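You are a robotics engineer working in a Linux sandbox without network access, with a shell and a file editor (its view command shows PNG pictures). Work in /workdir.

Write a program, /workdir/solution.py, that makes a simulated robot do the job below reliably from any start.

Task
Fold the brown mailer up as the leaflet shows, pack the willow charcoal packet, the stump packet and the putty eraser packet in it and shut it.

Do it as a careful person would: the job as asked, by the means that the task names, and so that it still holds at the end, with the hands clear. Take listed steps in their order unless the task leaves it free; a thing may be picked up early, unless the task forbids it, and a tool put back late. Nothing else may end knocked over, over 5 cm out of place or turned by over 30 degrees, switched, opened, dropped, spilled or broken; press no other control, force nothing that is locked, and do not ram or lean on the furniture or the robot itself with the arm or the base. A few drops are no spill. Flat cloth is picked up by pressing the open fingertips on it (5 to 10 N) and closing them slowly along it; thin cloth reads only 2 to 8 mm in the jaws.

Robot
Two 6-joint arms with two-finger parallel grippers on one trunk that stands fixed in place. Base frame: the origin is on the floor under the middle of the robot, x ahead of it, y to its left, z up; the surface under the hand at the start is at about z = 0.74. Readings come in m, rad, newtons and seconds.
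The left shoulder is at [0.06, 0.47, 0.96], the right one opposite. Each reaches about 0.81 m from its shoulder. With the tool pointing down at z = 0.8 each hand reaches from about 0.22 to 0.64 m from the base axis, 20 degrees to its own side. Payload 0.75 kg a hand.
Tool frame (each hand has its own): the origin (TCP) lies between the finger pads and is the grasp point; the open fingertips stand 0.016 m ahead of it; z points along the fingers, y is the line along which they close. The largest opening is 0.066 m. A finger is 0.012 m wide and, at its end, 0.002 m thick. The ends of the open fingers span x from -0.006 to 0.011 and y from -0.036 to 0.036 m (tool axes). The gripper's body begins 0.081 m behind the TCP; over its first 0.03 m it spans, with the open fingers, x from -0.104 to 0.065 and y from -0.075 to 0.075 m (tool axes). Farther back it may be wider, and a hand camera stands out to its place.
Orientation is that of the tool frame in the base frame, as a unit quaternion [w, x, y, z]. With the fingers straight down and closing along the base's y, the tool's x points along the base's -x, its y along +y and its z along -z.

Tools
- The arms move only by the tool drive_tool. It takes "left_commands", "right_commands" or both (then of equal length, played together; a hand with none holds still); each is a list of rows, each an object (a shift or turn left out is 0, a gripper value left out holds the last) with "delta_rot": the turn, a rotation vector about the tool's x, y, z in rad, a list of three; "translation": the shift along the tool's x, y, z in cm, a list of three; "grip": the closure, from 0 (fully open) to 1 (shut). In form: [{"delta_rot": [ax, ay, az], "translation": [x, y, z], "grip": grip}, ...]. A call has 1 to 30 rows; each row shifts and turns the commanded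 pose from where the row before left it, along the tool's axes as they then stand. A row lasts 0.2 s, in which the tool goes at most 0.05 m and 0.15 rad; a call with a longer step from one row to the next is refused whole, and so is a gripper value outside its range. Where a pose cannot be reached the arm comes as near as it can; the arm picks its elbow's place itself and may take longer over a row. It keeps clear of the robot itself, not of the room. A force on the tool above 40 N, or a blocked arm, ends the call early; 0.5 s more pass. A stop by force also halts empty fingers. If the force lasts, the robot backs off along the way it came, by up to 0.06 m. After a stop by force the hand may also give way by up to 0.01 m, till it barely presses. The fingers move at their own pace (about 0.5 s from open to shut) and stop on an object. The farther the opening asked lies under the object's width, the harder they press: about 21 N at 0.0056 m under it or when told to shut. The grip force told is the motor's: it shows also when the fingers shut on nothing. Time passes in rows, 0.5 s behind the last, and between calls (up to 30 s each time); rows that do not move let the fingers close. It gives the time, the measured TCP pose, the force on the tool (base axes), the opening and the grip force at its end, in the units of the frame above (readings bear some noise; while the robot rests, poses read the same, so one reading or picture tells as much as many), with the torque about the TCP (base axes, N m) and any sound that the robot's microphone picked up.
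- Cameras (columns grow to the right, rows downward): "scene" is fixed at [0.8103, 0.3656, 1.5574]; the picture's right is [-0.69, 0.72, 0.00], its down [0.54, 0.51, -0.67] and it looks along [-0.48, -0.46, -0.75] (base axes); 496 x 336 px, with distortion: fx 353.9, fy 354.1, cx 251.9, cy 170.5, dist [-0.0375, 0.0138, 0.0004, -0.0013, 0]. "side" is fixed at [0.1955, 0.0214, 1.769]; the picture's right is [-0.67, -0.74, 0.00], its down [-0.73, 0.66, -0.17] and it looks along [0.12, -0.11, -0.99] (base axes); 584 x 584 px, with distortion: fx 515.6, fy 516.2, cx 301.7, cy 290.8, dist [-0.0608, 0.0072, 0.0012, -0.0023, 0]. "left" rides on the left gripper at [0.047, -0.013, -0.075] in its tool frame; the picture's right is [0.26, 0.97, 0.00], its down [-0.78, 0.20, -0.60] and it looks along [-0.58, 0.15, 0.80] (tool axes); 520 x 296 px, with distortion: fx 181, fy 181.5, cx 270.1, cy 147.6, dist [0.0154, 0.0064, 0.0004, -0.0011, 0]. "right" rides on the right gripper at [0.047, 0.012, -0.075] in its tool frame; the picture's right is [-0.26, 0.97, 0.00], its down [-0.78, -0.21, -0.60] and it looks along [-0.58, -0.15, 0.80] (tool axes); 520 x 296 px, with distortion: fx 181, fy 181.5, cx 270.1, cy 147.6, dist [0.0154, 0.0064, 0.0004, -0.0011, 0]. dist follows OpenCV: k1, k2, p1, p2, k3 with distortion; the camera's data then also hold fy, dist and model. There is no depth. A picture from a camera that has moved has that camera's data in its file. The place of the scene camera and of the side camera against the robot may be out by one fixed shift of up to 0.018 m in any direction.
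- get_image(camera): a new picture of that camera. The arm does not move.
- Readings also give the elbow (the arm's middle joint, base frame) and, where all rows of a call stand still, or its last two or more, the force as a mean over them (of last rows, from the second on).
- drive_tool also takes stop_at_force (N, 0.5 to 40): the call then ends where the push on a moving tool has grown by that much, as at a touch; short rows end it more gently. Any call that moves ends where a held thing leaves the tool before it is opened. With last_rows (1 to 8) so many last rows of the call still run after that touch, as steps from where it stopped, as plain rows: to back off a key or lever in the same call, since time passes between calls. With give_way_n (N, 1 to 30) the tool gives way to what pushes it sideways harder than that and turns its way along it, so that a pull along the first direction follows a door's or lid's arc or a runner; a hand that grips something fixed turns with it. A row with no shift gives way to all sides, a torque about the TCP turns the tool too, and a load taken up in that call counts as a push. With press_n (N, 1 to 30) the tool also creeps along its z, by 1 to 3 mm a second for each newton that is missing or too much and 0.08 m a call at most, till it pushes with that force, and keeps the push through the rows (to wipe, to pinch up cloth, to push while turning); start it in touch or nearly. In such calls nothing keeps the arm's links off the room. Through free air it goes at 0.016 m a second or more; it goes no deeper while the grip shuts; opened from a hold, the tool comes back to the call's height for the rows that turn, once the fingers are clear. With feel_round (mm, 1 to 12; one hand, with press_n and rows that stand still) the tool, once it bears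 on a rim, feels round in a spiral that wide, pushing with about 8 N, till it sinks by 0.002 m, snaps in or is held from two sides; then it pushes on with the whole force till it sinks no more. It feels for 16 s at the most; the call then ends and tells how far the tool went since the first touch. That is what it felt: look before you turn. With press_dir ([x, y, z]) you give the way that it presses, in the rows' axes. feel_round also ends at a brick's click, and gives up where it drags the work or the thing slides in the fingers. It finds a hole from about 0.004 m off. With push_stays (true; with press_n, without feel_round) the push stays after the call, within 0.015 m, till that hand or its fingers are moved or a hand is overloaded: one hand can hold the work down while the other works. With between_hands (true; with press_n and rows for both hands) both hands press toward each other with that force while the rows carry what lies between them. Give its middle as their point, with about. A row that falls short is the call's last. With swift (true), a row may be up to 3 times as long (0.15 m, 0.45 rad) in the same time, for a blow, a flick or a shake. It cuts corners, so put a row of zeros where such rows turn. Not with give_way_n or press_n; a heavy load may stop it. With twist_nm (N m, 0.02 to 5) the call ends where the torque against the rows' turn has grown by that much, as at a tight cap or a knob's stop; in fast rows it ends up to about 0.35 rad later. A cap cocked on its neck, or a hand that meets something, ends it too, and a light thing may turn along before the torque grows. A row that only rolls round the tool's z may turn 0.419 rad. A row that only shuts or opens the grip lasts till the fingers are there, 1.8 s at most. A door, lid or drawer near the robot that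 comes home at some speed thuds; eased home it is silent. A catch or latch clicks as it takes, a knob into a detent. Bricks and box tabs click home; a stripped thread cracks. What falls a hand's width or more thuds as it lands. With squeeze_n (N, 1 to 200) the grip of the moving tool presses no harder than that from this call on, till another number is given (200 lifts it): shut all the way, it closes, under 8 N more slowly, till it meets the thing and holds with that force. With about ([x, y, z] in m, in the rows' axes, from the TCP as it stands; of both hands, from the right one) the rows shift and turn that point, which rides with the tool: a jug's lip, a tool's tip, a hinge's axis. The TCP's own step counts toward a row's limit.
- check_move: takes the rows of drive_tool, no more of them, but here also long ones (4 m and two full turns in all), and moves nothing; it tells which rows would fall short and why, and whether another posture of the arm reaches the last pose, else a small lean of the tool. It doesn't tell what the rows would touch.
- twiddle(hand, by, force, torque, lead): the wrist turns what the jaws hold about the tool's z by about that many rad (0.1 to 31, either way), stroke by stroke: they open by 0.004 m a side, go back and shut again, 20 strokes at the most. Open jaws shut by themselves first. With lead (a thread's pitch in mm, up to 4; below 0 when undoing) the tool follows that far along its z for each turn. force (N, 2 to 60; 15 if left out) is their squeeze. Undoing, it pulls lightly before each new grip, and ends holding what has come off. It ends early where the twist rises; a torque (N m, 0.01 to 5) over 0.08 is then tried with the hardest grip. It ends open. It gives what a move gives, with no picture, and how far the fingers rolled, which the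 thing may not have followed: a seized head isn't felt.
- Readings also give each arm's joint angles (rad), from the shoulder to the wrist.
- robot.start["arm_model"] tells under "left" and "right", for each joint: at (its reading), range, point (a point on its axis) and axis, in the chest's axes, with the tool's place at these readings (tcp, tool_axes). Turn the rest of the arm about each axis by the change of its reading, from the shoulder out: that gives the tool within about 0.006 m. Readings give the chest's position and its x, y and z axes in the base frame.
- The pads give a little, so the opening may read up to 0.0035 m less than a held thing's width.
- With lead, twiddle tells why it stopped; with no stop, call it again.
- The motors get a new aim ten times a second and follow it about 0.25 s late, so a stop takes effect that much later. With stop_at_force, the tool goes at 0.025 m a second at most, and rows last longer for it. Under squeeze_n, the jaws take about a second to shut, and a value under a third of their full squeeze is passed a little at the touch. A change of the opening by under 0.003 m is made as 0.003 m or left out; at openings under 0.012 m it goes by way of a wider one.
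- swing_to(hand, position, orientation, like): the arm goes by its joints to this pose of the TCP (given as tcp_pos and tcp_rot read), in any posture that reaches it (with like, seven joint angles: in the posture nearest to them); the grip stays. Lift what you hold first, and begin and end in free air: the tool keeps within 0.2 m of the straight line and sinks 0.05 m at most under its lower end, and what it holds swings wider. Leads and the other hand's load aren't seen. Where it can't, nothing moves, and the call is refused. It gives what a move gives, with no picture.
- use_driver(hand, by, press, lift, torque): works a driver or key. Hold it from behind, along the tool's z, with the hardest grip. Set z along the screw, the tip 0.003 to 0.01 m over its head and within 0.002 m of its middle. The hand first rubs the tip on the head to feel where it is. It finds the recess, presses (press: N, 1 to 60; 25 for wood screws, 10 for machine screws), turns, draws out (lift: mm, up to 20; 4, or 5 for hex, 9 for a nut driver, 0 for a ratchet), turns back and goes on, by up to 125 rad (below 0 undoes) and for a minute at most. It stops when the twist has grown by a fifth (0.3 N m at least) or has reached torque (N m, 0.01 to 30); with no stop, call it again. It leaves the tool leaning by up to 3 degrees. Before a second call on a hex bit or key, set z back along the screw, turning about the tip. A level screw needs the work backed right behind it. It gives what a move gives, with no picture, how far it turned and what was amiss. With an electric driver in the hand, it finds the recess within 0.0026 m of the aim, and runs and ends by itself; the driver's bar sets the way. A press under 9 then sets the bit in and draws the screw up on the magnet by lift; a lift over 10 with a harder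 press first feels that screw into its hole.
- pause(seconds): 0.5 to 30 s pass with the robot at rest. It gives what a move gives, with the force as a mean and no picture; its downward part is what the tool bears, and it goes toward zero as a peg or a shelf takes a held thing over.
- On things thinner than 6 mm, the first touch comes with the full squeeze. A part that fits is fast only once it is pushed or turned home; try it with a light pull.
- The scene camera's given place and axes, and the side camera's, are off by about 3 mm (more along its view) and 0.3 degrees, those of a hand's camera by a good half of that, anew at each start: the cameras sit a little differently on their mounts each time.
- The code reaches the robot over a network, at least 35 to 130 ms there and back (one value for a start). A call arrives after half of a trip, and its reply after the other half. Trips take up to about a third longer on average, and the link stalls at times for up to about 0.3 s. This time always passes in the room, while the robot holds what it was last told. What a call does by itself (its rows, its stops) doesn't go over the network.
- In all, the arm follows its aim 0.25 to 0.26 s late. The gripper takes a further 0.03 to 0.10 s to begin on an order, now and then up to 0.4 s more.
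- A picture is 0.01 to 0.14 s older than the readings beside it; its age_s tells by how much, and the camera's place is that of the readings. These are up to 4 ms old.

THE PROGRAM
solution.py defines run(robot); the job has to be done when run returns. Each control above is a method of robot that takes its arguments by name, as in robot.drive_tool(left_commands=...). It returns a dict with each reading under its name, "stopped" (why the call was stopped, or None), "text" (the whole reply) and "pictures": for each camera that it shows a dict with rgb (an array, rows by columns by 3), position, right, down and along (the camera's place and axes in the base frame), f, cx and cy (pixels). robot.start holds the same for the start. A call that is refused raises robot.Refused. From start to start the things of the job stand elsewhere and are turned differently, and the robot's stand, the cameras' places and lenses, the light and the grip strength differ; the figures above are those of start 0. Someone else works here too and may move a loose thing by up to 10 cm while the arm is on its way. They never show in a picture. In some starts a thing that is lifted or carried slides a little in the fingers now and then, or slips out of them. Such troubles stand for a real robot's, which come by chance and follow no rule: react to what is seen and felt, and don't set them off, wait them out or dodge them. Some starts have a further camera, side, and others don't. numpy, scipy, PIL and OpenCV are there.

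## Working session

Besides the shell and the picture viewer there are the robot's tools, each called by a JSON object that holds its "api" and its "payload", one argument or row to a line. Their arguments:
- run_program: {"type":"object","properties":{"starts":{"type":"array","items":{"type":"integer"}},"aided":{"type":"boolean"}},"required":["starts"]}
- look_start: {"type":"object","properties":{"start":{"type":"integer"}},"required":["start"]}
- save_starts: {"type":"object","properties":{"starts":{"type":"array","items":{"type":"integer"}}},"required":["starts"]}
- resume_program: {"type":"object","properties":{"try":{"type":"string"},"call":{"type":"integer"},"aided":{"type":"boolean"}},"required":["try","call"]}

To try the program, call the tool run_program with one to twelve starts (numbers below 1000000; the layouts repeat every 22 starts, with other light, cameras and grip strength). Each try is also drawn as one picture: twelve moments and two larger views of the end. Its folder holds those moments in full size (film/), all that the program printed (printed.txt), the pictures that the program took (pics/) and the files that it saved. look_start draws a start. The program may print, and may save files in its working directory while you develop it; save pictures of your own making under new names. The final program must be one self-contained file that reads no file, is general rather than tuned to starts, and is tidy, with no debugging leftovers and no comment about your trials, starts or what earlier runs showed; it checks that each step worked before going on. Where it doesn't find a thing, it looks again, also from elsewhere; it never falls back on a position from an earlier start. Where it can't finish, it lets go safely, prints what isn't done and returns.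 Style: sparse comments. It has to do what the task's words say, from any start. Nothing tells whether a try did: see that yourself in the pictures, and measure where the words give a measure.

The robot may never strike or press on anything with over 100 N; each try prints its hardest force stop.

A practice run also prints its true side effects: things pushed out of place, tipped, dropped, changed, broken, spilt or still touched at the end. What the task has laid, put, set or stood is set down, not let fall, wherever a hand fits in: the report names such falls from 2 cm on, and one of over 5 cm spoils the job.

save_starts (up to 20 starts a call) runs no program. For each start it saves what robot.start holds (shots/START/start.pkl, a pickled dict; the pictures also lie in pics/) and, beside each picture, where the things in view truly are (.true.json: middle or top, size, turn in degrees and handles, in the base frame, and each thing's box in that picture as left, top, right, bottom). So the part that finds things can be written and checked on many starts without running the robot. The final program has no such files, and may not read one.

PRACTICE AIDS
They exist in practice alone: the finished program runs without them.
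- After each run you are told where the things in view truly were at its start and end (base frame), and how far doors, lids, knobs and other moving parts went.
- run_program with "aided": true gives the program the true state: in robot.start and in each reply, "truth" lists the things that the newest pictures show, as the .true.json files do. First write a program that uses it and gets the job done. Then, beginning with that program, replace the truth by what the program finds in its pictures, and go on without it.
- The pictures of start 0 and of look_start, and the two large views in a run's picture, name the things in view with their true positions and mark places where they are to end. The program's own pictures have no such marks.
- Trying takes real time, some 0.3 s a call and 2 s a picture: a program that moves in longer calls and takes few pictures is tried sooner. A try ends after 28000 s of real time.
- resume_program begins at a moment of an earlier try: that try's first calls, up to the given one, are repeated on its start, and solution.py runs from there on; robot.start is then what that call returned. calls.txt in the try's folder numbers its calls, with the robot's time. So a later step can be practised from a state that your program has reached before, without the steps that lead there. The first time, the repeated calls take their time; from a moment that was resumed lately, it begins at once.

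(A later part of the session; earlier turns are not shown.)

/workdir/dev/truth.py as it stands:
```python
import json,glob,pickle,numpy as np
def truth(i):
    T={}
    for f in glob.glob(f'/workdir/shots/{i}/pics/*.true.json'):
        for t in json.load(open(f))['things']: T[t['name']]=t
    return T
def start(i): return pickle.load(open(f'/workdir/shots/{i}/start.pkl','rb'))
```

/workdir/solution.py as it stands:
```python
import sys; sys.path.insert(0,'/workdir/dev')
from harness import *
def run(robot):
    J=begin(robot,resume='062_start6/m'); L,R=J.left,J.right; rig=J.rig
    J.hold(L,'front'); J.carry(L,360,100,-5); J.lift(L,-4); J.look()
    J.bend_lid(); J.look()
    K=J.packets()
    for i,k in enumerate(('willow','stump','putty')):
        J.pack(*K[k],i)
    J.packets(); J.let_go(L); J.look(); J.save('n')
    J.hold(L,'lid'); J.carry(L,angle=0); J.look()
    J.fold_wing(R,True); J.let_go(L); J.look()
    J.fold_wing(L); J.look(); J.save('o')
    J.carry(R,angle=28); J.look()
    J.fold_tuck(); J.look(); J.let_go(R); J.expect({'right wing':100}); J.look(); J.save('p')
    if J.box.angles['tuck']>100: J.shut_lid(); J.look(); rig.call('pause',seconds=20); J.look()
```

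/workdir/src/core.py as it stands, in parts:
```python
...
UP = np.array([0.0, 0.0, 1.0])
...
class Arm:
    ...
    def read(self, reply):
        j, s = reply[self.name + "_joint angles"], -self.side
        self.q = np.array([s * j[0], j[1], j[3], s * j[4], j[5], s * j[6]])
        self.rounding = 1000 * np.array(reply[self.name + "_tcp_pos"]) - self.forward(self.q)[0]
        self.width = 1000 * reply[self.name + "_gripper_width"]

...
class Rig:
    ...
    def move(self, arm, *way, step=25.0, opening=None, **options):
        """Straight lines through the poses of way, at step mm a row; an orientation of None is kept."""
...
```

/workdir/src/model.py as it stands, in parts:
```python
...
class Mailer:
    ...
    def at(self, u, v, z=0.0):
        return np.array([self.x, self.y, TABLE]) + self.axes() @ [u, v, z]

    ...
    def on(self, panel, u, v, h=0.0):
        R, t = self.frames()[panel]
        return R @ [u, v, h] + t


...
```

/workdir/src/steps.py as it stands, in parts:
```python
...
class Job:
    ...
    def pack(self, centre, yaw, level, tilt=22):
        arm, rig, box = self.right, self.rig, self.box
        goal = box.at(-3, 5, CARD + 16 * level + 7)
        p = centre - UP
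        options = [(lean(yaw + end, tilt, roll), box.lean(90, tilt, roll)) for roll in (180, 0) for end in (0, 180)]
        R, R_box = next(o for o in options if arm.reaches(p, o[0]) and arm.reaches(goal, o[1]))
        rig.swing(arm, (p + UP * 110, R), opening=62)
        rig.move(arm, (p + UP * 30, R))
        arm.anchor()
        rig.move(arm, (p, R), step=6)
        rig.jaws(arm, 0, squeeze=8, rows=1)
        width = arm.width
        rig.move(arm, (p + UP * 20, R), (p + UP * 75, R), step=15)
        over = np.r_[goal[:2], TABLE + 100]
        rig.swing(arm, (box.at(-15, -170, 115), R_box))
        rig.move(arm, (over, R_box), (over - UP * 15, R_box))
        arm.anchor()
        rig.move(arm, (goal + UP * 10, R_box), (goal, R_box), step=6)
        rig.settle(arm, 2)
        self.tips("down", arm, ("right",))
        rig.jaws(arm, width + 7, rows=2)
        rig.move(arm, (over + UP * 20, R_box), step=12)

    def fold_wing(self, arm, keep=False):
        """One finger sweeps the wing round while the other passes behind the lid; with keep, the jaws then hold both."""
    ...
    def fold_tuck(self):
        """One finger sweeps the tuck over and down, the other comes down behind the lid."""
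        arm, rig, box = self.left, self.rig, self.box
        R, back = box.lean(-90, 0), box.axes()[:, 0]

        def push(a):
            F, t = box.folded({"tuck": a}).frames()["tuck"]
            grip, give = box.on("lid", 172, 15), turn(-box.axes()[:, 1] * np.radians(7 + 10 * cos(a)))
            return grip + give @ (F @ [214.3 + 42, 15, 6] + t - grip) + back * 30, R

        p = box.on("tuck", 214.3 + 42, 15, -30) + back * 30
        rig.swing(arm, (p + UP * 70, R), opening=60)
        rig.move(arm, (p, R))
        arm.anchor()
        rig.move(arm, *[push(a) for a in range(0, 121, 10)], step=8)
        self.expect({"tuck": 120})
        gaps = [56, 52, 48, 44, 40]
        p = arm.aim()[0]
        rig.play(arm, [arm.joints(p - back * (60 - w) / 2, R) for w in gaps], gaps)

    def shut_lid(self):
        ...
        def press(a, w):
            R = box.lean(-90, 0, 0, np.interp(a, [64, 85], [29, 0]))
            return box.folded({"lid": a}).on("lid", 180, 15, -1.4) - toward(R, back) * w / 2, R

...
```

```bash
cd /workdir && cat dev/harness.py dev/dry.py dev/log.sh
```

```text
"dev rig: logging, checkpoints, truth-based look, offline dry run with clearances"
import sys,os,pickle,inspect; sys.path[:0]=['/workdir/src','/workdir/dev']
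from core import *
from model import *
import steps
np.set_printoptions(precision=1,suppress=True,linewidth=220)
CAL={6:{'left':([0.04,0.42,-0.7,0.18,-3.28,-2.7],[-15.09,1.08,-0.98]),'right':([1.44,0.3,-0.1,-4.99,1.08,-0.71],[2.44,4.93,0.41])},
 3:{'left':([0.05,-0.01,0.19,1.28,3.12,0.12],[9.11,-3.2,-0.99]),'right':([0.42,0.11,0.13,-0.85,1.24,3.24],[6.71,-0.31,1.72])}}
_log=[None]
def P(*a):
    if _log[0] is None: _log[0]=open('log.txt','w')
    print(*a,file=_log[0],flush=True)
def short(n):
    n=n.replace('brown mailer ','').replace('lid wing','wing').replace('tuck flap','tuck').replace('wall top','top').replace(' wall','')
    return n
PIVOT={'front':(-51.5,0),'back':(51.5,0),'lid':(114.5,0),'tuck':(214.3,0)}
for n,s in (('left',1),('right',-1)):
    PIVOT.update({n+' front ear':(-83.7,s*85),n+' back ear':(83.7,s*85),n+' wing':(162.85,s*77.1),n+' outer':(0,s*88.3),n+' top':(0,s*151.25),n+' inner':(0,s*158.1)})
class Spy:
    "counts and logs the calls"
    def __init__(s,robot,n=0,check=True): s.r=robot; s.n=n; s.start=robot.start; s.Refused=robot.Refused; s.check=check; s.t=0; s.truth={}; s.last=None
    def __getattr__(s,name):
        if name.startswith('__'): raise AttributeError(name)
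        def f(**k):
            if name=='drive_tool' and s.check:
                c=s.r.check_move(**{a:b for a,b in k.items() if a.endswith('commands')}); s.n+=1
                if c['text']!='every row is in reach': P('  CHECK',s.n,c['text'][:300])
            o=getattr(s.r,name)(**k); s.n+=1
            if name!='get_image':
                s.t=o.get('t',s.t); s.last=o
                t=[l for l in o['text'].split('\n') if l and not l.startswith(('left','right','chest','t:','stops so'))]
                if t or o['stopped']: P('  call',s.n,str(t or o['stopped'])[:250])
            else: s.truth={short(t['name']):t for t in o.get('truth',[])}
            return o
        return f
def truth_box(S,old):
    m=S.get('brown mailer'); ang={k:t['now'] for k,t in S.items() if k in PANELS and 'now' in t}
    A=dict(old.angles) if old else dict.fromkeys(PANELS,0.0); A.update(ang); M=Mailer(0,0,0,A); F=M.frames()
    a=[];x=[]
    if m: a.append([0,0]); x.append(m['centre'][:2])
    for k in ang:
        p=PANELS[k][0]; ok=True
        while p!='base': ok&=p in ang; p=PANELS[p][0]
        if ok: a.append((F[k][0]@[*PIVOT[k],0]+F[k][1])[:2]); x.append(S[k]['pivot'][:2])
    if len(a)<3: return Mailer(old.x,old.y,old.yaw,A)
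    a=np.array(a)@[1,1j]; x=1000*np.array(x)@[1,1j]; yaw=np.angle(((x-x.mean())*(a-a.mean()).conj()).sum()); c=x.mean()-np.exp(1j*yaw)*a.mean()
    return Mailer(c.real,c.imag,np.degrees(yaw),A)
def show(b,S=None): return '(%.0f %.0f %.1f) '%(b.x,b.y,b.yaw)+' '.join('%s=%.0f%s'%(k.replace('left ','L').replace('right ','R').replace('front ear','fe').replace('back ear','be'),a,'?' if S and k not in S else '') for k,a in b.angles.items() if abs(a)>1.7)
class Dev(steps.Job):
    notes=True
    def true(s,cams):
        S={}
        for c in cams: s.rig.robot.get_image(camera=c); S.update(s.rig.robot.truth)
        return S
    def tell(s,tag,S,b):
        m=S.get('brown mailer',{}); o=s.rig.robot.last or {}
        P(tag,'#%d t%.0f'%(s.rig.robot.n,s.rig.robot.t),show(b,S),'z',m.get('centre',[0,0,0])[2],'tilt',m.get('tilt'))
    def look(s,tag='look',cams=('side','left','right','scene')):
        if DRY: return
        S=s.true(cams); s.box=truth_box(S,s.box); s.tell(tag,S,s.box); s.S=S
    def note(s,tag,cams=('side','left','right','scene')):
        if DRY or not s.notes: return
        S=s.true(cams); b=truth_box(S,s.box); s.tell('  '+tag,S,b)
        P('     ',*[f'{a.name} at {b.local(a.now()[0])} err {(a.now()[0]-a.aim()[0])@b.axes()} w {a.width:.1f};' for a in (s.left,s.right)])
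    def tips(s,tag,arm=None,cams=('left',)):
        if DRY or not s.notes: return
        a=arm or s.left; S=s.true(cams); b=truth_box(S,s.box); p,R=a.now(); T=[b.local(p+k*R[:,1]*a.width/2) for k in (1,-1)]
        P('   ',tag,'#%d'%s.rig.robot.n,show(b,S),'tips',*T,'w %.1f'%a.width,'err',(p-a.aim()[0])@b.axes(),'F',s.rig.robot.last[a.name+'_contact_force'],s.rig.robot.last[a.name+'_grip_force'])
    def tab(s,tag,h='left',cams=None):
        if DRY: return
        S=s.true(cams or (h,)); b=truth_box(S,s.box); a=s.left if h=='left' else s.right; A=[b.angles[f'{h} {k}'] for k in ('outer','top','inner')]
        P('  ',tag,'#%d'%s.rig.robot.n,np.array(A),'tab',b.local(b.on(h+' inner',0,a.side*222.1))[1:].round(2).tolist(),'w %.1f'%a.width,'at',b.local(a.now()[0]),'f/b %.0f %.0f'%(b.angles['front'],b.angles['back']),'tilt',S.get('brown mailer',{}).get('tilt'),[k for k in ('outer','top','inner') if f'{h} {k}' not in S] or '')
    def packets(s,tag=''):
        if DRY: S={t['name']:t for t in s.rig.robot.start['truth']}
        else: S=s.true(('right','scene','side'))
        K={k.split()[0]:(1000*np.array(t['centre']),t['yaw']) for k,t in S.items() if 'packet' in k and 'goal' not in k}
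        if not DRY: P(tag,*[f"{k} {s.box.local(c)} {wrap(y-s.box.yaw-90,180):.0f};" for k,(c,y) in K.items()])
        return K
    def save(s,name):
        if DRY: return
        r=s.rig.robot; s.rig.robot=None; pickle.dump((s.__dict__,r.n),open(name+'.pkl','wb')); s.rig.robot=r; P('SAVED',name,'call',r.n)
DRY=False
def begin(robot,start=None,resume=None,cls=Dev,check=True):
    if resume:
        d,n=pickle.load(open('/workdir/runs/'+resume+'.pkl','rb')); J=cls.__new__(cls); J.__dict__.update(d); J.rig.robot=Spy(robot,n,check); J.left.pressing=J.right.pressing=False
        if DRY: robot.adopt(J)
        return J
    J=cls(Rig(Spy(robot,0,check)))
    if start in CAL:
        for a in (J.left,J.right): a.offsets=np.radians(CAL[start][a.name][0]); a.shift=np.array(CAL[start][a.name][1])
    if DRY: robot.adopt(J); J.box=truth_box({short(t['name']):t for t in robot.start['truth']},None)
    return J
"kinematic dry run with clearances: python3 dev/dry.py START [script] [-v]"
import sys,os,pickle,runpy,inspect; sys.path[:0]=['/workdir/src','/workdir/dev']
import harness; harness.DRY=True
from harness import *
from truth import truth
from scipy.spatial import cKDTree as KD
def boxpts(x,y,z,st=7):
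    g=[np.linspace(a,b,max(2,int(abs(b-a)/st)+1)) for a,b in (x,y,z)]; G=np.stack(np.meshgrid(*g,indexing='ij'),-1)
    m=np.zeros(G.shape[:3],bool); m[[0,-1]]=m[:,[0,-1]]=m[:,:,[0,-1]]=True; return G[m]
def body(side):
    B={'rail':boxpts((-35,25),(-75,75),(-97,-130)),'motor':boxpts((-32,32),(-36,36),(-130,-230),10),'lump':boxpts((-110,-55),(-25,25),(-100,-165)),'cam':boxpts((30,65),(-13*side-18,-13*side+18),(-88,-118))}
    return np.vstack(list(B.values()))-[4,0,0],sum([[k]*len(v) for k,v in B.items()],[])
BODY={'left':body(1),'right':body(-1)}
def fingers(w):
    o=[]
    for b in np.r_[0:97:4]:
        x0,x1=-3-0.275*b,11+0.26*b; y0,y1=w/2+0.07*b,w/2+np.interp(b,[0,50,75,97],[2,22,26,30])
        o+=[(x-4,s*y,-b) for x in np.linspace(x0,x1,5) for y in (y0,y1) for s in (1,-1)]
    return np.array(o)
def panel_pts(name):
    import cv2
    O=np.array(PANELS[name][3],np.float32); lo,hi=O.min(0),O.max(0)
    G=[(u,v) for u in np.arange(lo[0],hi[0],4) for v in np.arange(lo[1],hi[1],4) if cv2.pointPolygonTest(O,(float(u),float(v)),False)>=0]
    for a,b in zip(O,np.roll(O,-1,0)): G+=list(np.linspace(a,b,int(np.linalg.norm(b-a)/3)+2))
    return np.c_[np.array(G),np.zeros(len(G))]
PP={n:panel_pts(n) for n in PANELS}
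def links(a,q):
    up=rz(q[0])@ry(q[1]); e=a.shoulder+up@ry(ELBOW_SKEW)[:,2]*UPPER_ARM; w=e+(up@ry(q[2]-np.pi/2))[:,0]*FOREARM
    return np.vstack([np.linspace(a.shoulder,e,15),np.linspace(e,w,20)])
class Fake:
    class Refused(Exception): pass
    def __init__(s,i):
        s.start=pickle.load(open(f'/workdir/shots/{i}/start.pkl','rb')); T=truth(i); s.start['truth']=list(T.values()); s.t=0; s.rep={}; s.key=None; s.order=[]; s.fast=False
        K=[T[k] for k in T if 'packet' in k]; c=1000*np.mean([p['centre'] for p in K],0); s.board=(c,rz(np.radians(K[0]['yaw'])))
    def adopt(s,J): s.J=J; s.A={a.name:a for a in (J.left,J.right)}; s.q={h:a.q.copy() for h,a in s.A.items()}; s.w={h:a.opening for h,a in s.A.items()}; s.queue={h:[] for h in s.A}; s.spy()
    def spy(s):
        row=Arm.row
        if hasattr(row,'orig'): row=row.orig
        def f(a,q,opening): s.queue[a.name].append((q,opening)); return row(a,q,opening)
        f.orig=row; Arm.row=f
    def out(s):
        o={'text':'','stopped':None,'t':s.t,'truth':s.start['truth'],'pictures':s.start['pictures']}
        for h,a in s.A.items():
            q=s.q[h]; g=-a.side; o[h+'_joint angles']=[g*q[0],q[1],0,q[2],g*q[3],q[4],g*q[5]]; o[h+'_tcp_pos']=a.forward(q)[0]/1000; o[h+'_contact_force']=[0,0,0]; o[h+'_gripper_width']=max(s.w[h],3)/1000
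        return o
    def check_move(s,**k): return {'text':'every row is in reach'}
    def pause(s,seconds): return s.out()
    def get_image(s,camera): return s.out()
    def cloud(s,h):
        p,R=s.A[h].pose(s.q[h]); return BODY[h][0]@R.T+p,fingers(s.w[h])@R.T+p,links(s.A[h],s.q[h])
    def put(s,k,v,info=''):
        r=s.rep.setdefault(s.key,{})
        if k not in r or v<r[k][0]: r[k]=(v,info)
    def drive_tool(s,**k):
        st=[(f.function,f.lineno) for f in inspect.stack(0) if f.filename.endswith('steps.py')]
        top=[f.lineno for f in inspect.stack(0) if f.function=='run'][:1]
        s.key=(top[0] if top else 0,'/'.join(f for f,_ in st[::-1]),st[-1][1] if '-v' in sys.argv and st else 0)
        F=s.J.box.frames() if s.J.box else {}; names=[n for n in F for _ in PP[n]]; tree=KD(np.vstack([PP[n]@F[n][0].T+F[n][1] for n in F])) if F else None
        for h in s.A:
            for r in k.get(h+'_commands',[]):
                assert np.linalg.norm(r['translation'])<=5 and np.linalg.norm(r['delta_rot'])<=0.15,('long row',s.key,r)
            o='left' if h=='right' else 'right'; ob,of,ol=s.cloud(o); t1,t2=KD(np.vstack([ob,of])),KD(ol)
            for q,w in s.queue[h]:
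                s.q[h]=q.copy(); s.w[h]=float(w); s.t+=0.2; b,f,l=s.cloud(h); bf=np.vstack([b,f]); N=BODY[h][1]; at=s.J.box.local(s.A[h].pose(q)[0]).round() if F else ''
                s.put('hand',min(t1.query(bf[::2])[0].min(),t2.query(bf[::3])[0].min()-40,t1.query(l)[0].min()-40,t2.query(l)[0].min()-80),at)
                s.put('table',b[:,2].min()-TABLE,N[b[:,2].argmin()])
                d=lambda X:np.hypot(np.maximum(X[:,0]-177,0),np.maximum(X[:,2]-833,0)).min()
                s.put('platform',min(d(bf),d(l[15:])-35),at)
                c,M=s.board; X=(bf-c)@M; s.put('board',np.linalg.norm(np.maximum(abs(X)-[70,130,8],0)*[1,1,1],axis=1).min(),at)
                s.put('leaflet',(648+0.68*np.maximum(0,bf[:,2]-TABLE-28)-bf[:,0]).min(),at)
                s.put('q4',np.degrees(q[4])); s.put('-q4',125-np.degrees(q[4])); s.put('roll',175-np.degrees(max(abs(q[3]),abs(q[5]))))
                s.put('near',np.linalg.norm(l[-1]-s.A[h].shoulder)-180); s.put('far',(599-np.linalg.norm(l[-1]-s.A[h].shoulder))*2)
                if tree:
                    dd,ii=tree.query(b,distance_upper_bound=15)
                    for j in np.argsort(dd)[:40]:
                        if dd[j]<15: s.put(f'{N[j]}>{names[ii[j]]}',dd[j]*1.6,at)
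                    dd,ii=tree.query(f,distance_upper_bound=3)
                    for j in np.nonzero(dd<3)[0]: s.put('f>'+names[ii[j]],0)
            s.queue[h]=[]
        s.t+=0.7
        return s.out()
    def report(s,lim=20):
        for k,r in s.rep.items():
            t=[f'{n} {v:.0f} {i}' for n,(v,i) in r.items() if v<lim and not n.startswith('f>')]; f=[n[2:] for n in r if n.startswith('f>')]
            if t or f: print(k[0],k[1],k[2] or '','|','; '.join(t),'| touches',','.join(f))
        print('time %.0f'%s.t)
if __name__=='__main__':
    os.makedirs('/tmp/dry',exist_ok=True); os.chdir('/tmp/dry'); F=Fake(int(sys.argv[1])); a=[x for x in sys.argv[2:] if x[0]!='-']
    try: runpy.run_path(a[0] if a else '/workdir/solution.py')['run'](F)
    finally: F.report()
cd /workdir; d=$(ls -d runs/*_start* | tail -1); echo $d; cat $d/log.txt | sed -E 's/ (Lfe|Lbe|Rfe|Rbe|Louter|Router|Ltop|Rtop|Linner|Rinner)=[0-9]+\??//g'
```

```bash
cd /workdir && cat dev/opt.py dev/feas.py dev/cam.py dev/blank.py dev/cal3.py dev/mont.py
```

```text
"margins of pose lists"
import sys; sys.path[:0]=['/workdir/src','/workdir/dev']
from search import *
from functools import lru_cache
J0=Dev(R0()); ARM={'left':J0.left,'right':J0.right}; BB={h:BODY[h][0] for h in ARM}; FF={w:fingers(w) for w in range(0,67)}
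def raw(a,p,R):
    w=p-R@FINGERTIP-R[:,2]*HAND-a.shoulder; d=np.linalg.norm(w)
    if not 100<d<605: return None,d
    q0=np.arctan2(w[1],w[0]); q1=np.arctan2(np.hypot(w[0],w[1]),w[2])-ELBOW_SKEW-np.arccos((UPPER_ARM**2+d*d-FOREARM**2)/(2*UPPER_ARM*d))
    q2=np.pi+ELBOW_SKEW-np.arccos((UPPER_ARM**2+FOREARM**2-d*d)/(2*UPPER_ARM*FOREARM)); M=(rz(q0)@ry(q1+q2-np.pi/2)).T@R@FLANGE.T
    return np.array([q0,q1,q2,np.arctan2(M[1,0],-M[2,0]),np.arccos(M[0,0]),np.arctan2(M[0,1],M[0,2])]),d
NAMES='q4 -q4 roll q1 far near table plat box fing'.split()
def tree(b,skip=()):
    F=b.frames(); return KD(np.vstack([PP[n]@F[n][0].T+F[n][1] for n in F if n not in skip]))
def marg(h,poses,T=None,TF=None,w=0):
    a=ARM[h]; o=[]; Q=[]
    for p,R in poses:
        q,d=raw(a,p,R)
        if q is None: return np.full(10,-99.)
        Q.append(q); q=np.degrees(q); X=BB[h]@R.T+p; W=p-R[:,2]*216
        o.append((q[4]-8,124-q[4],174-abs(q[[3,5]]).max(),3*(69.3-q[1]),599-d,(d-170)/2,X[:,2].min()-TABLE,min(np.hypot(np.maximum(X[:,0]-177,0),np.maximum(X[:,2]-833,0)).min()-10,np.hypot(max(W[0]-177,0),max(W[2]-833,0))-55),
            min(40,T.query(X,distance_upper_bound=40)[0].min()) if T else 40,min(40,3*TF.query(FF[w]@R.T+p,distance_upper_bound=14)[0].min()) if TF else 40))
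    o=np.min(o,0)
    if len(Q)>1 and abs(np.diff(Q,axis=0)).max()>2.6: o[2]=-50
    return o
def best(h,plan,cands,T=None,TF=None,w=0,top=1):
    out=[(marg(h,plan(c)).min(),c) for c in cands]; out.sort(key=lambda t:-t[0]); res=[]
    for m,c in out:
        if len(res)>=top and m<=res[top-1][0]: break
        k=marg(h,plan(c),T,TF,w); res.append((k.min(),c,NAMES[k.argmin()])); res.sort(key=lambda t:-t[0])
    return '; '.join('%.0f %s %s'%(m,n,c) for m,c,n in res[:top]).replace(', ',',')
"reach feasibility of single ops over stations"
import sys,pickle; sys.path[:0]=['/workdir/src','/workdir/dev']
import harness; harness.DRY=True
from harness import *
st=pickle.load(open('/workdir/shots/6/start.pkl','rb'))
class R0(Rig):
    def __init__(s): s.left,s.right=Arm('left',st),Arm('right',st); s.Q=[]
    def play(s,arm,joints,opening=None,**k): s.Q+=[(arm,q) for q in joints]; arm.q_aim=joints[-1]; arm.q=joints[-1]; arm.rounding=0
    def swing(s,arm,*way,opening=None): s.play(arm,[arm.joints(*w) for w in way])
def test(op,x,y,yaw,ang):
    J=Dev(R0()); J.box=Mailer(x,y,yaw).folded(ang); J.unpin=lambda:None
    try: op(J)
    except Trouble as e: return '   --   '
    Q=np.array([q for a,q in J.rig.Q]); d=np.degrees
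    return '%2d,%2d,%2d'%(min(99,d(Q[:,4].min())),min(99,174-d(abs(Q[:,[3,5]]).max())),min(99,d(1.21-Q[:,1].max())))
def table(name,op,ang,xs=(375,),ys=(120,160,200,225,250,280),yaws=(-30,-20,-10,0,10,20)):
    for x in xs:
        print(name,'x',x,'(q4 min, roll margin, q1 margin); cols yaw',yaws)
        for y in ys: print('  ',y,'  '.join(test(op,x,y,w,ang) for w in yaws))
UPW={'front':85,'back':85,'left inner':19,'right inner':19}
if __name__=='__main__':
    table('roll L',lambda J:J.roll_side(J.left),{**UPW,'left outer':42})
    table('ears L',lambda J:(J.sweep_ear(J.left,'front'),J.sweep_ear(J.left,'back')),UPW)
    table('raise L',lambda J:J.raise_side(J.left),UPW)
    table('ears R',lambda J:(J.sweep_ear(J.right,'front'),J.sweep_ear(J.right,'back')),UPW)
    table('raise R',lambda J:J.raise_side(J.right),UPW)
    table('roll R',lambda J:J.roll_side(J.right),{**UPW,'right outer':42},ys=(60,100,120,140,160,180))
    table('pin',lambda J:J.pin(6,-72),UPW)
    table('back',lambda J:(J.pinch_up('left wing',177,131.7,-90,14),J.raise_back(),J.flatten_back()),{})
    table('front',lambda J:(J.pinch_up('front',-115,25,90),J.flatten_front()),{})
    table('pinch R',lambda J:J.pinch_up('right inner',25,-220,90),{})
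    table('pinch L',lambda J:J.pinch_up('left inner',25,220,-90),{})
import json,cv2,numpy as np
from scipy.spatial.transform import Rotation as Rot
def load(path):
    c=json.load(open(path+'.json')); c={k:(np.array(v) if isinstance(v,list) else v) for k,v in c.items()}
    c['rgb']=cv2.imread(path+'.png')[:,:,::-1].copy(); return c
def camR(c):
    R=np.array([c['right'],c['down'],c['along']]).T
    u,_,vt=np.linalg.svd(R); return u@vt
def proj(c,P,R=None,p=None):
    R=camR(c) if R is None else R; p=c['position'] if p is None else p
    X=(np.asarray(P)-p)@R; x=X[...,0]/X[...,2]; y=X[...,1]/X[...,2]
    k1,k2,p1,p2,k3=c['dist']; r2=x*x+y*y; s=1+k1*r2+k2*r2*r2+k3*r2**3
    return np.stack([c['f']*(x*s+2*p1*x*y+p2*(r2+2*x*x))+c['cx'],c['fy']*(y*s+p1*(r2+2*y*y)+2*p2*x*y)+c['cy']],-1)
def ray(c,uv,R=None):
    R=camR(c) if R is None else R
    K=np.array([[c['f'],0,c['cx']],[0,c['fy'],c['cy']],[0,0,1]])
    n=cv2.undistortPoints(np.array(uv,float).reshape(-1,1,2),K,np.array(c['dist'],float)).reshape(-1,2)
    return np.c_[n,np.ones(len(n))]@R.T
def onplane(c,uv,z,R=None,p=None):
    d=ray(c,uv,R); p=c['position'] if p is None else p
    return p+d*((z-p[2])/d[:,2])[:,None]
def rect(c,ctr,yaw,z,ur,vr,res,R=None,p=None):
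    us=np.arange(ur[1],ur[0],-res); vs=np.arange(vr[1],vr[0],-res)
    V,U=np.meshgrid(vs,us); a=np.radians(yaw)
    P=np.stack([ctr[0]+U*np.cos(a)-V*np.sin(a),ctr[1]+U*np.sin(a)+V*np.cos(a),U*0+z],-1)
    m=proj(c,P,R,p).astype(np.float32)
    return cv2.remap(c['rgb'],m[...,0],m[...,1],cv2.INTER_CUBIC)
import numpy as np,cv2
from cam import *
from scipy.ndimage import map_coordinates, gaussian_filter
from scipy.optimize import least_squares
HALF=[(-115,10),(-115,86.5),(-111,86.5),(-110.5,110),(-96,133),(-55,133),(-55,87),(-53,87),(-53,152.5),(-49,152.5),(-46.5,220),(-8.5,220),(8.5,220),(46.5,220),(49,152.5),(53,152.5),(53,87),(55,87),(55,133),(96,133),(110.5,110),(112,86),(115,79),(118,82),(125,98),(137,113),(150,125),(162,131.7),(187.7,131.7),(207.5,78),(215,78),(215,72.3),(252,72.3),(262,69.6),(269,62.3),(272,52)]
OUT=np.array(HALF+[(u,-v) for u,v in HALF[::-1]])/1000
def samples(step=0.004):
    P=[];N=[]
    for a,b in zip(OUT[:-1],OUT[1:]):
        L=np.linalg.norm(b-a)
        if L<0.009 or (abs(abs(a[0])-0.054)<0.002 and abs(abs(b[0])-0.054)<0.002) or abs(a[0])==abs(b[0])==0.0085: continue
        n=max(1,int((L-0.004)/step)); d=(b-a)/L
        for t in (np.arange(n)+.5)/n*(L-0.004)+0.002: P.append(a+t*d); N.append([-d[1],d[0]])
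    return np.array(P),np.array(N)
def chroma(rgb):
    f=gaussian_filter(rgb.astype(np.float32),(0.7,0.7,0))
    return (f[...,0]-f[...,2])/(f.sum(2)+30), f.mean(2)
def fitcam(c,ctr,yaw,verbose=False,R=None,p=None,ranges=(30,20,12,6,4,3)):
    a=np.radians(yaw); M=np.array([[np.cos(a),-np.sin(a)],[np.sin(a),np.cos(a)]])
    P,N=samples(); W=np.c_[P@M.T+ctr,np.full(len(P),0.7425)]; Wn=np.c_[N@M.T,np.zeros(len(P))]
    ch,lum=chroma(c['rgb']); R=camR(c) if R is None else R; p=c['position'].copy() if p is None else p
    h,w=ch.shape
    for rg in ranges:
        uv=proj(c,W,R,p); T=np.c_[-Wn[:,1],Wn[:,0],Wn[:,2]]
        t=proj(c,W+T*1e-3,R,p)-uv; n=np.c_[t[:,1],-t[:,0]]; n/=np.linalg.norm(n,axis=1)[:,None]
        n*=np.sign(((proj(c,W+Wn*1e-3,R,p)-uv)*n).sum(1))[:,None]
        s=np.arange(-rg-2,rg+2.01,0.5); Q=uv[:,None]+n[:,None]*s[None,:,None]
        C=map_coordinates(ch,[Q[...,1],Q[...,0]],order=1,cval=np.nan); L=map_coordinates(lum,[Q[...,1],Q[...,0]],order=1,cval=0)
        g=C[:,:-6]-C[:,6:]; g[np.isnan(g)|(L[:,6:]<75)|(L[:,:-6]<75)]=0
        k=g.argmax(1); gm=g.max(1); ok=(gm>0.05)&(((W-p)@R)[:,2]>0.02)&(k>0)&(k<g.shape[1]-1)
        i=np.arange(len(k)); k=np.clip(k,1,g.shape[1]-2); d=(g[i,k+1]-g[i,k-1])/(2*(2*g[i,k]-g[i,k+1]-g[i,k-1])+1e-9)
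        tgt=uv+n*(s[k+3]+0.5*d)[:,None]
        f=lambda x:((proj(c,W[ok],Rot.from_rotvec(x[:3]).as_matrix()@R,p+x[3:])-tgt[ok])*n[ok]).sum(1)
        o=least_squares(f,np.zeros(6),loss='cauchy',f_scale=max(0.5,rg/6))
        R=Rot.from_rotvec(o.x[:3]).as_matrix()@R; p=p+o.x[3:]
    return R,p,ok.sum(),np.median(abs(o.fun))
import sys,pickle; sys.path.insert(0,'dev')
from kin import *; from scipy.optimize import least_squares
np.set_printoptions(precision=2,suppress=True,linewidth=180)
out=pickle.load(open('dev/cal1.pkl','rb'))
exec(open('dev/cal2.py').read().split('out=pickle')[1].split('\n',1)[1].split('for key')[0])
for key,L in out.items():
    h=key[1]
    for mode in ('b','bg','bgt','bgl'):
        def res(x):
            r=[]
            for d in L:
                pr,Rr=fk(h,d['q']); Rm=Rr.T@d['R0']; pm=Rr.T@(d['p0']-pr)
                g=grav(h,d['q']); dq=np.radians(x[:6]).copy()
                if 'g' in mode: dq[[1,2,4]]+=np.radians(x[12:15])*g[[1,2,4]]
                p,R=fk(h,d['q']+dq)
                if 'l' in mode:
                    F=fk(h,d['q'],True); p=p+(F[2][0]-F[1][0])*x[20]/300+(F[3][0]-F[2][0])*x[21]/300
                if 't' in mode:
                    Q=Rot.from_rotvec(np.radians([x[18],x[19],0])).as_matrix(); p=SH[h]+Q@(p-SH[h]); R=Q@R
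                p=p+x[15:18]/1000
                Rc=R@Rm@Rot.from_rotvec(np.radians(x[6:9])).as_matrix(); pc=p+R@(pm+x[9:12]/1000)
                pt=Rc.T@(p-pc)
                r.append(np.r_[(d['pc']+d['Rc']@pt-p)*1000,np.degrees(Rot.from_matrix(d['Rc']@Rc.T).as_rotvec())*4])
            return np.r_[np.ravel(r),x[:6]*0.05,x[6:9]/0.15*.5,x[9:12]/1.5*.5,x[12:15]*0.3,x[15:]*0.05]
        o=least_squares(res,np.zeros(22),loss='soft_l1'); r=o.fun[:6*len(L)].reshape(-1,6)
        print(key,mode,'off',o.x[:6],'mount',o.x[9:12],'g',o.x[12:15],'b',o.x[15:],'\n    rms',r[:,:3].std(0),r[:,3:].std(0)/4)
import sys,cv2,numpy as np
def mont(files,out,cols=4,scale=1.0,labels=None):
    ims=[cv2.imread(f) if isinstance(f,str) else f for f in files]
    ims=[cv2.resize(i,None,fx=scale,fy=scale,interpolation=cv2.INTER_AREA if scale<1 else cv2.INTER_CUBIC) for i in ims]
    h=max(i.shape[0] for i in ims); w=max(i.shape[1] for i in ims)
    rows=(len(ims)+cols-1)//cols
    M=np.zeros((rows*h,cols*w,3),np.uint8)
    for k,i in enumerate(ims):
        r,c=divmod(k,cols); M[r*h:r*h+i.shape[0],c*w:c*w+i.shape[1]]=i
        lab=labels[k] if labels else (files[k].split('/')[-1] if isinstance(files[k],str) else str(k))
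        cv2.putText(M,str(lab),(c*w+3,r*h+14),0,0.45,(0,255,255),1)
    cv2.imwrite(out,M)
if __name__=='__main__':
    mont(sys.argv[4:],sys.argv[1],int(sys.argv[2]),float(sys.argv[3]))
```

```bash
cd /workdir && python3 - <<'E'
import re
s=open('src/steps.py').read()
s=s.replace("""        rig.move(arm, (over + UP * 20, R_box), step=12)
""","""        rig.move(arm, (over + UP * 20, R_box), step=12)
        rig.move(arm, (box.at(-15, -190, 135), R_box))
""")
s=s.replace("""box.on("lid", 172, 15), turn""","""box.on("lid", 172, 25), turn""").replace("[214.3 + 42, 15, 6]","[214.3 + 42, 25, 6]").replace('box.on("tuck", 214.3 + 42, 15, -30)','box.on("tuck", 214.3 + 42, 25, -30)').replace('.on("lid", 180, 15, -1.4)','.on("lid", 180, 25, -1.4)')
open('src/steps.py','w').write(s)
E
python3 dev/dry.py 6
```

```text
5 hold  |  | touches left top,left inner,left outer,front
5 carry  | rail>left wing 15 [-28.  68.  46.] | touches left inner,left front ear,left outer,left top,front
5 lift  |  | touches front,left inner,left front ear,left top,left outer
6 bend_lid  | rail>tuck 1 [124. -48.  86.]; cam>right wing 1 [124. -48.  86.]; motor>tuck 2 [126. -48.  80.]; rail>lid 1 [124. -48.  86.]; rail>right wing 2 [127. -48.  73.]; cam>lid 2 [127. -48.  73.] | touches lid,tuck,right wing
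9 pack  | board 0 [ 189. -482.   31.]; rail>lid 2 [-3.  5. 10.] | touches 
10 let_go  |  | touches left inner,left front ear,left top,left outer
11 hold  |  | touches lid,left wing
11 carry  |  | touches left wing,lid
12 fold_wing  | board 19 [ 113. -117.  121.]; rail>right wing 12 [ 50. -42. 122.] | touches right wing,lid
13 fold_wing  | rail>left wing 14 [ 61.  42. 122.] | touches left wing
14 carry  |  | touches lid,right wing
15 fold_tuck  | hand 16 [ 14.  25. 113.]; cam>tuck 2 [ 12.  25. 115.]; rail>tuck 9 [ 18.  25. 113.] | touches tuck,lid
15 let_go  | hand 17 [ 24. -42. 114.] | touches tuck
16 shut_lid/carry  |  | touches lid,tuck
16 shut_lid  |  | touches lid,tuck
16 shut_lid/rise  |  | touches lid
time 173
```

{"api": "resume_program", "payload": {
  "try": "062_start6",
  "call": 479,
  "aided": true
}}

```text
start 6: the program ran to its end; ended at 997 s after 227 calls; force stops 0; side effects: none; picture: runs/069_start6/film.png
truly, at the start (base frame, m): brown mailer middle [0.311, 0.045, 0.741], turned -90.0 degrees; willow charcoal packet middle [0.506, -0.397, 0.766], turned -151.0 degrees; brown mailer inside top [0.315, 0.045, 0.743], turned -90.0 degrees; stump packet middle [0.464, -0.323, 0.766], turned -151.0 degrees; putty eraser packet middle [0.422, -0.249, 0.766], turned -151.0 degrees; brown mailer front wall middle [0.229, 0.045, 0.741], turned to 0.0 degrees (shut 90.0, open 0.0); brown mailer right front ear middle [0.23, -0.063, 0.741], turned to -0.0 degrees (shut 90.0, open 0.0); brown mailer right outer wall middle [0.311, -0.075, 0.741], turned to -0.0 degrees (shut 90.0, open 0.0); brown mailer right wall top middle [0.311, -0.11, 0.741], turned to -0.0 degrees (shut 90.0, open 0.0); brown mailer back wall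 middle [0.395, 0.044, 0.741], turned to -0.0 degrees (shut 90.0, open 0.0); brown mailer right back ear middle [0.393, -0.063, 0.741], turned to 0.0 degrees (shut 90.0, open 0.0); brown mailer right inner wall middle [0.311, -0.144, 0.741], turned to -0.0 degrees (shut 90.0, open 0.0); brown mailer left front ear middle [0.23, 0.152, 0.741], turned to -0.0 degrees (shut 90.0, open 0.0); brown mailer left outer wall middle [0.311, 0.165, 0.741], turned to -0.0 degrees (shut 90.0, open 0.0); brown mailer left back ear middle [0.393, 0.152, 0.741], turned to 0.0 degrees (shut 90.0, open 0.0); brown mailer lid middle [0.476, 0.044, 0.741], turned to -0.0 degrees (shut 90.0, open 0.0)
truly, at the end (base frame, m): brown mailer middle [0.377, 0.121, 0.741], turned -99.0 degrees; brown mailer lid middle [0.377, 0.121, 0.802], turned to 91.4 degrees (shut 90.0, open 0.0); brown mailer left wall top middle [0.391, 0.205, 0.804], turned to 94.7 degrees (shut 90.0, open 0.0); brown mailer front wall middle [0.325, 0.129, 0.773], turned to 89.2 degrees (shut 90.0, open 0.0); brown mailer tuck flap middle [0.328, 0.129, 0.772], turned to 88.1 degrees (shut 90.0, open 0.0); brown mailer right wall top middle [0.363, 0.037, 0.805], turned to 88.8 degrees (shut 90.0, open 0.0); brown mailer left lid wing middle [0.391, 0.197, 0.779], turned to 89.0 degrees (shut 90.0, open 0.0); brown mailer left inner wall middle [0.39, 0.201, 0.773], turned to 84.6 degrees (shut 90.0, open 0.0); brown mailer left outer wall middle [0.391, 0.208, 0.773], turned to 89.6 degrees (shut 90.0, open 0.0); brown mailer right lid wing middle [0.366, 0.05, 0.78], turned to 103.3 degrees (shut 90.0, open 0.0); brown mailer back wall middle [0.427, 0.112, 0.773], turned to 91.2 degrees (shut 90.0, open 0.0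); brown mailer right inner wall middle [0.363, 0.04, 0.774], turned to 90.5 degrees (shut 90.0, open 0.0); brown mailer right outer wall middle [0.362, 0.033, 0.773], turned to 89.6 degrees (shut 90.0, open 0.0); goods board middle [0.464, -0.323, 0.749], turned -151.0 degrees; leaflet middle [0.731, -0.117, 0.873], turned -88.0 degrees
truly, parts that move: brown mailer front wall turns from 90 (shut) to 0 (open) degrees: 0 at the start, 0 to 91.1 on the way, 89.2 at the end; brown mailer right front ear turns from 90 (shut) to 0 (open) degrees: -0 at the start, -0 to 89.5 on the way, 89.4 at the end; brown mailer right outer wall turns from 90 (shut) to 0 (open) degrees: -0 at the start, -0 to 89.6 on the way, 89.6 at the end; brown mailer right wall top turns from 90 (shut) to 0 (open) degrees: -0 at the start, -0 to 88.9 on the way, 88.8 at the end; brown mailer back wall turns from 90 (shut) to 0 (open) degrees: -0 at the start, -0 to 91.2 on the way, 91.2 at the end; brown mailer right back ear turns from 90 (shut) to 0 (open) degrees: 0 at the start, 0 to 0 on the way, 0 at the end; brown mailer right inner wall turns from 90 (shut) to 0 (open) degrees: -0 at the start, -0 to 90.5 on the way, 90.5 at the end; brown mailer left front ear turns from 90 (shut) to 0 (open) degrees: -0 at the start, -0 to 89.5 on the way, 89.5 at the end
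```

```bash
cd /workdir && sh dev/log.sh
```

```text
runs/069_start6
look #495 t761 (367 108 -2.2) front=91 back=90 z 0.745 tilt 2
  lid back #505 t773 (370 108 -0.4) front=90 back=85 lid=-77 z 0.742 tilt 0
      left at [-52.3  45.1  49. ] err [ 6.8 -1.3  6.6] w 2.7; right at [112.6 -42.9  79.2] err [-9.3  9.1  5.6] w 0.0;
look #511 t777 (369 107 -0.9) front=90 back=88 lid=-40 z 0.743 tilt 1
 willow [ 145.  -501.6   26. ] -60; stump [ 101.9 -428.3   26. ] -60; putty [  58.7 -355.    26. ] -60;
    down #537 (368 106 -1.5) front=90 back=89 lid=-46 tips [16.6  7.8 11.5] [-22.4   7.3  10.9] w 39.0 err [-0.5  0.7  1. ] F [6.7, 11.9, 8.2] 8.8
    down #560 (366 104 -2.2) front=90 back=89 lid=-40 tips [18.2  8.1 27.1] [-16.9   7.4  27.2] w 35.1 err [ 0.8 -0.1  1.3] F [1.3, 2.7, 5.3] 7.8
    down #587 (365 104 -2.4) front=90 back=89 lid=-40 tips [21.2  8.6 41.1] [-18.2   7.7  41. ] w 39.4 err [ 1.  -0.6 -0.5] F [16.8, 22.7, -6.0] 8.7
 willow [-6.1  3.  11. ] -1; stump [-3.1  2.1 27. ] -0; putty [-2.1  1.1 43. ] -0;
look #604 t871 (369 108 -6.1) front=90 back=89 lid=-39 z 0.742 tilt 0
SAVED n call 604
look #618 t882 (370 109 -6.0) front=90 back=90 lid=-2 z 0.742 tilt 0
look #636 t900 (374 114 -6.9) front=90 back=91 lid=-4 Rwing=172 z 0.742 tilt 1
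  wing #649 t940 (379 113 -8.5) front=90? back=91 lid=-4 Lwing=147 Rwing=172 z 0.742 tilt 0
      left at [ 58.   47.2 117.5] err [ 1.9  3.8 -3.8] w 60.1; right at [ 50.1 -44.1 120.6] err [ 6.1  0.1 -1.4] w 5.9;
look #655 t944 (379 113 -8.5) front=90 back=91 lid=-4 Lwing=88 Rwing=172 z 0.742 tilt 0
SAVED o call 655
look #661 t947 (378 114 -8.7) front=90 back=91 lid=27 Lwing=88 Rwing=172 z 0.742 tilt 0
look #673 t961 (379 115 -11.4) front=90 back=90 lid=30 tuck=125 Lwing=88 Rwing=172 z 0.741 tilt 0
look #681 t966 (379 115 -11.1) front=90 back=90 lid=30 tuck=124 Lwing=88 Rwing=141 z 0.741 tilt 0
SAVED p call 681
  tuck in #687 t968 (385 117 -9.2) front=90 back=91 lid=66 tuck=118 Lwing=88 Rwing=127 z 0.741 tilt 0
      left at [-23.1  23.8  78.5] err [-3.8  2.   0.7] w 40.6; right at [  -3.2 -159.5  199.1] err [1.8 1.9 1.3] w 35.9;
  pressed #695 t973 (377 121 -9.5) front=89 back=91 lid=91 tuck=88 Lwing=89 Rwing=103 z 0.741 tilt 0
      left at [-45.7  25.4  63. ] err [-2.3  4.1  2.4] w 65.5; right at [   6.1 -162.5  199.2] err [1.7 1.4 1.4] w 35.9;
look #701 t975 (377 121 -9.5) front=89 back=91 lid=91 tuck=88 Lwing=89 Rwing=103 z 0.741 tilt 0
look #706 t996 (377 121 -9.5) front=89 back=91 lid=91 tuck=88 Lwing=89 Rwing=103 z 0.741 tilt 0
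```

View /workdir/runs/069_start6/film.png

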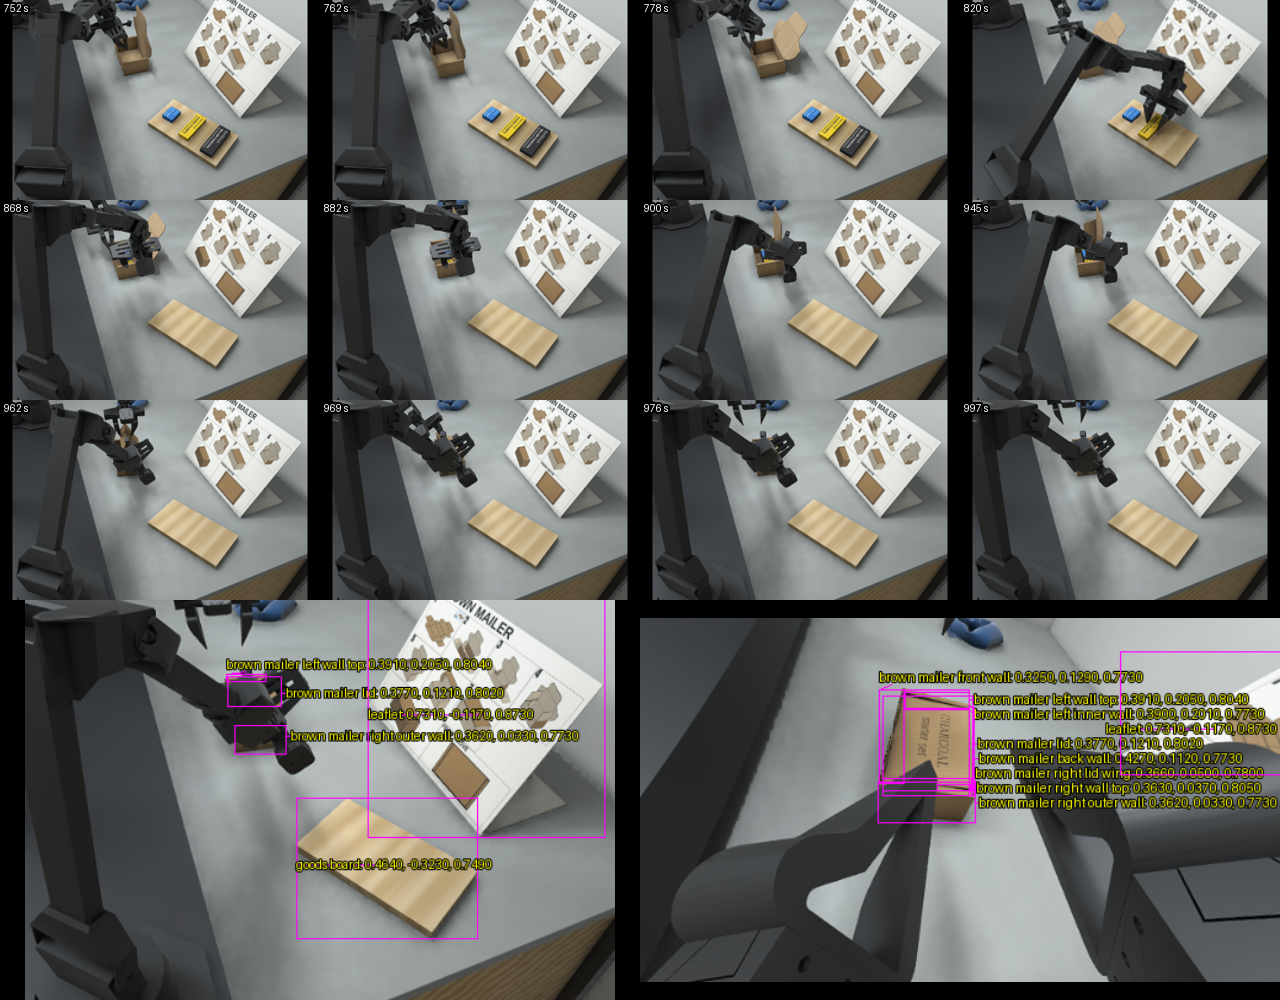

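```bash
cd /workdir
tail -30 runs/069_start6/calls.txt | cut -c1-160; grep -c . runs/069_start6/log.txt; grep -n -i "heard\|click" runs/069_start6/log.txt
```

```text
677 965.5 s drive_tool
678 965.6 s get_image
679 965.7 s get_image
680 965.8 s get_image
681 965.9 s get_image
682 966.0 s check_move
683 968.2 s drive_tool
684 968.3 s get_image
685 968.4 s get_image
686 968.5 s get_image
687 968.6 s get_image
688 968.7 s check_move
689 969.7 s drive_tool
690 969.8 s check_move
691 972.8 s drive_tool
692 972.9 s get_image
693 973.0 s get_image
694 973.1 s get_image
695 973.3 s get_image
696 973.4 s check_move
697 975.2 s drive_tool
698 975.3 s get_image
699 975.4 s get_image
700 975.5 s get_image
701 975.6 s get_image
702 996.2 s pause
703 996.3 s get_image
704 996.4 s get_image
705 996.5 s get_image
706 996.6 s get_image
27
```

```bash
cd /workdir && ls shots/0 shots/0/pics && cat shots/0/pics/000_left.json && python3 dev/mont.py v/m.png 5 0.62 $(for i in $(seq 0 24); do echo shots/$i/pics/000_scene.png; done)
```

```text
shots/0:
pics
start.pkl

shots/0/pics:
000_left.json
000_left.png
000_left.true.json
000_right.json
000_right.png
000_right.true.json
000_scene.json
000_scene.png
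000_scene.true.json
000_side.json
000_side.png
000_side.true.json
{"position": [0.2907, 0.0873, 1.0543], "right": [-0.2515, 0.9677, 0.0163], "down": [0.7826, 0.1935, 0.5917], "along": [0.5695, 0.1615, -0.806], "f": 181.0, "cx": 270.1, "cy": 147.6, "fy": 181.5, "dist": [0.0154, 0.0064, 0.0004, -0.0011, 0], "model": "radial", "age_s": 0.052}
```

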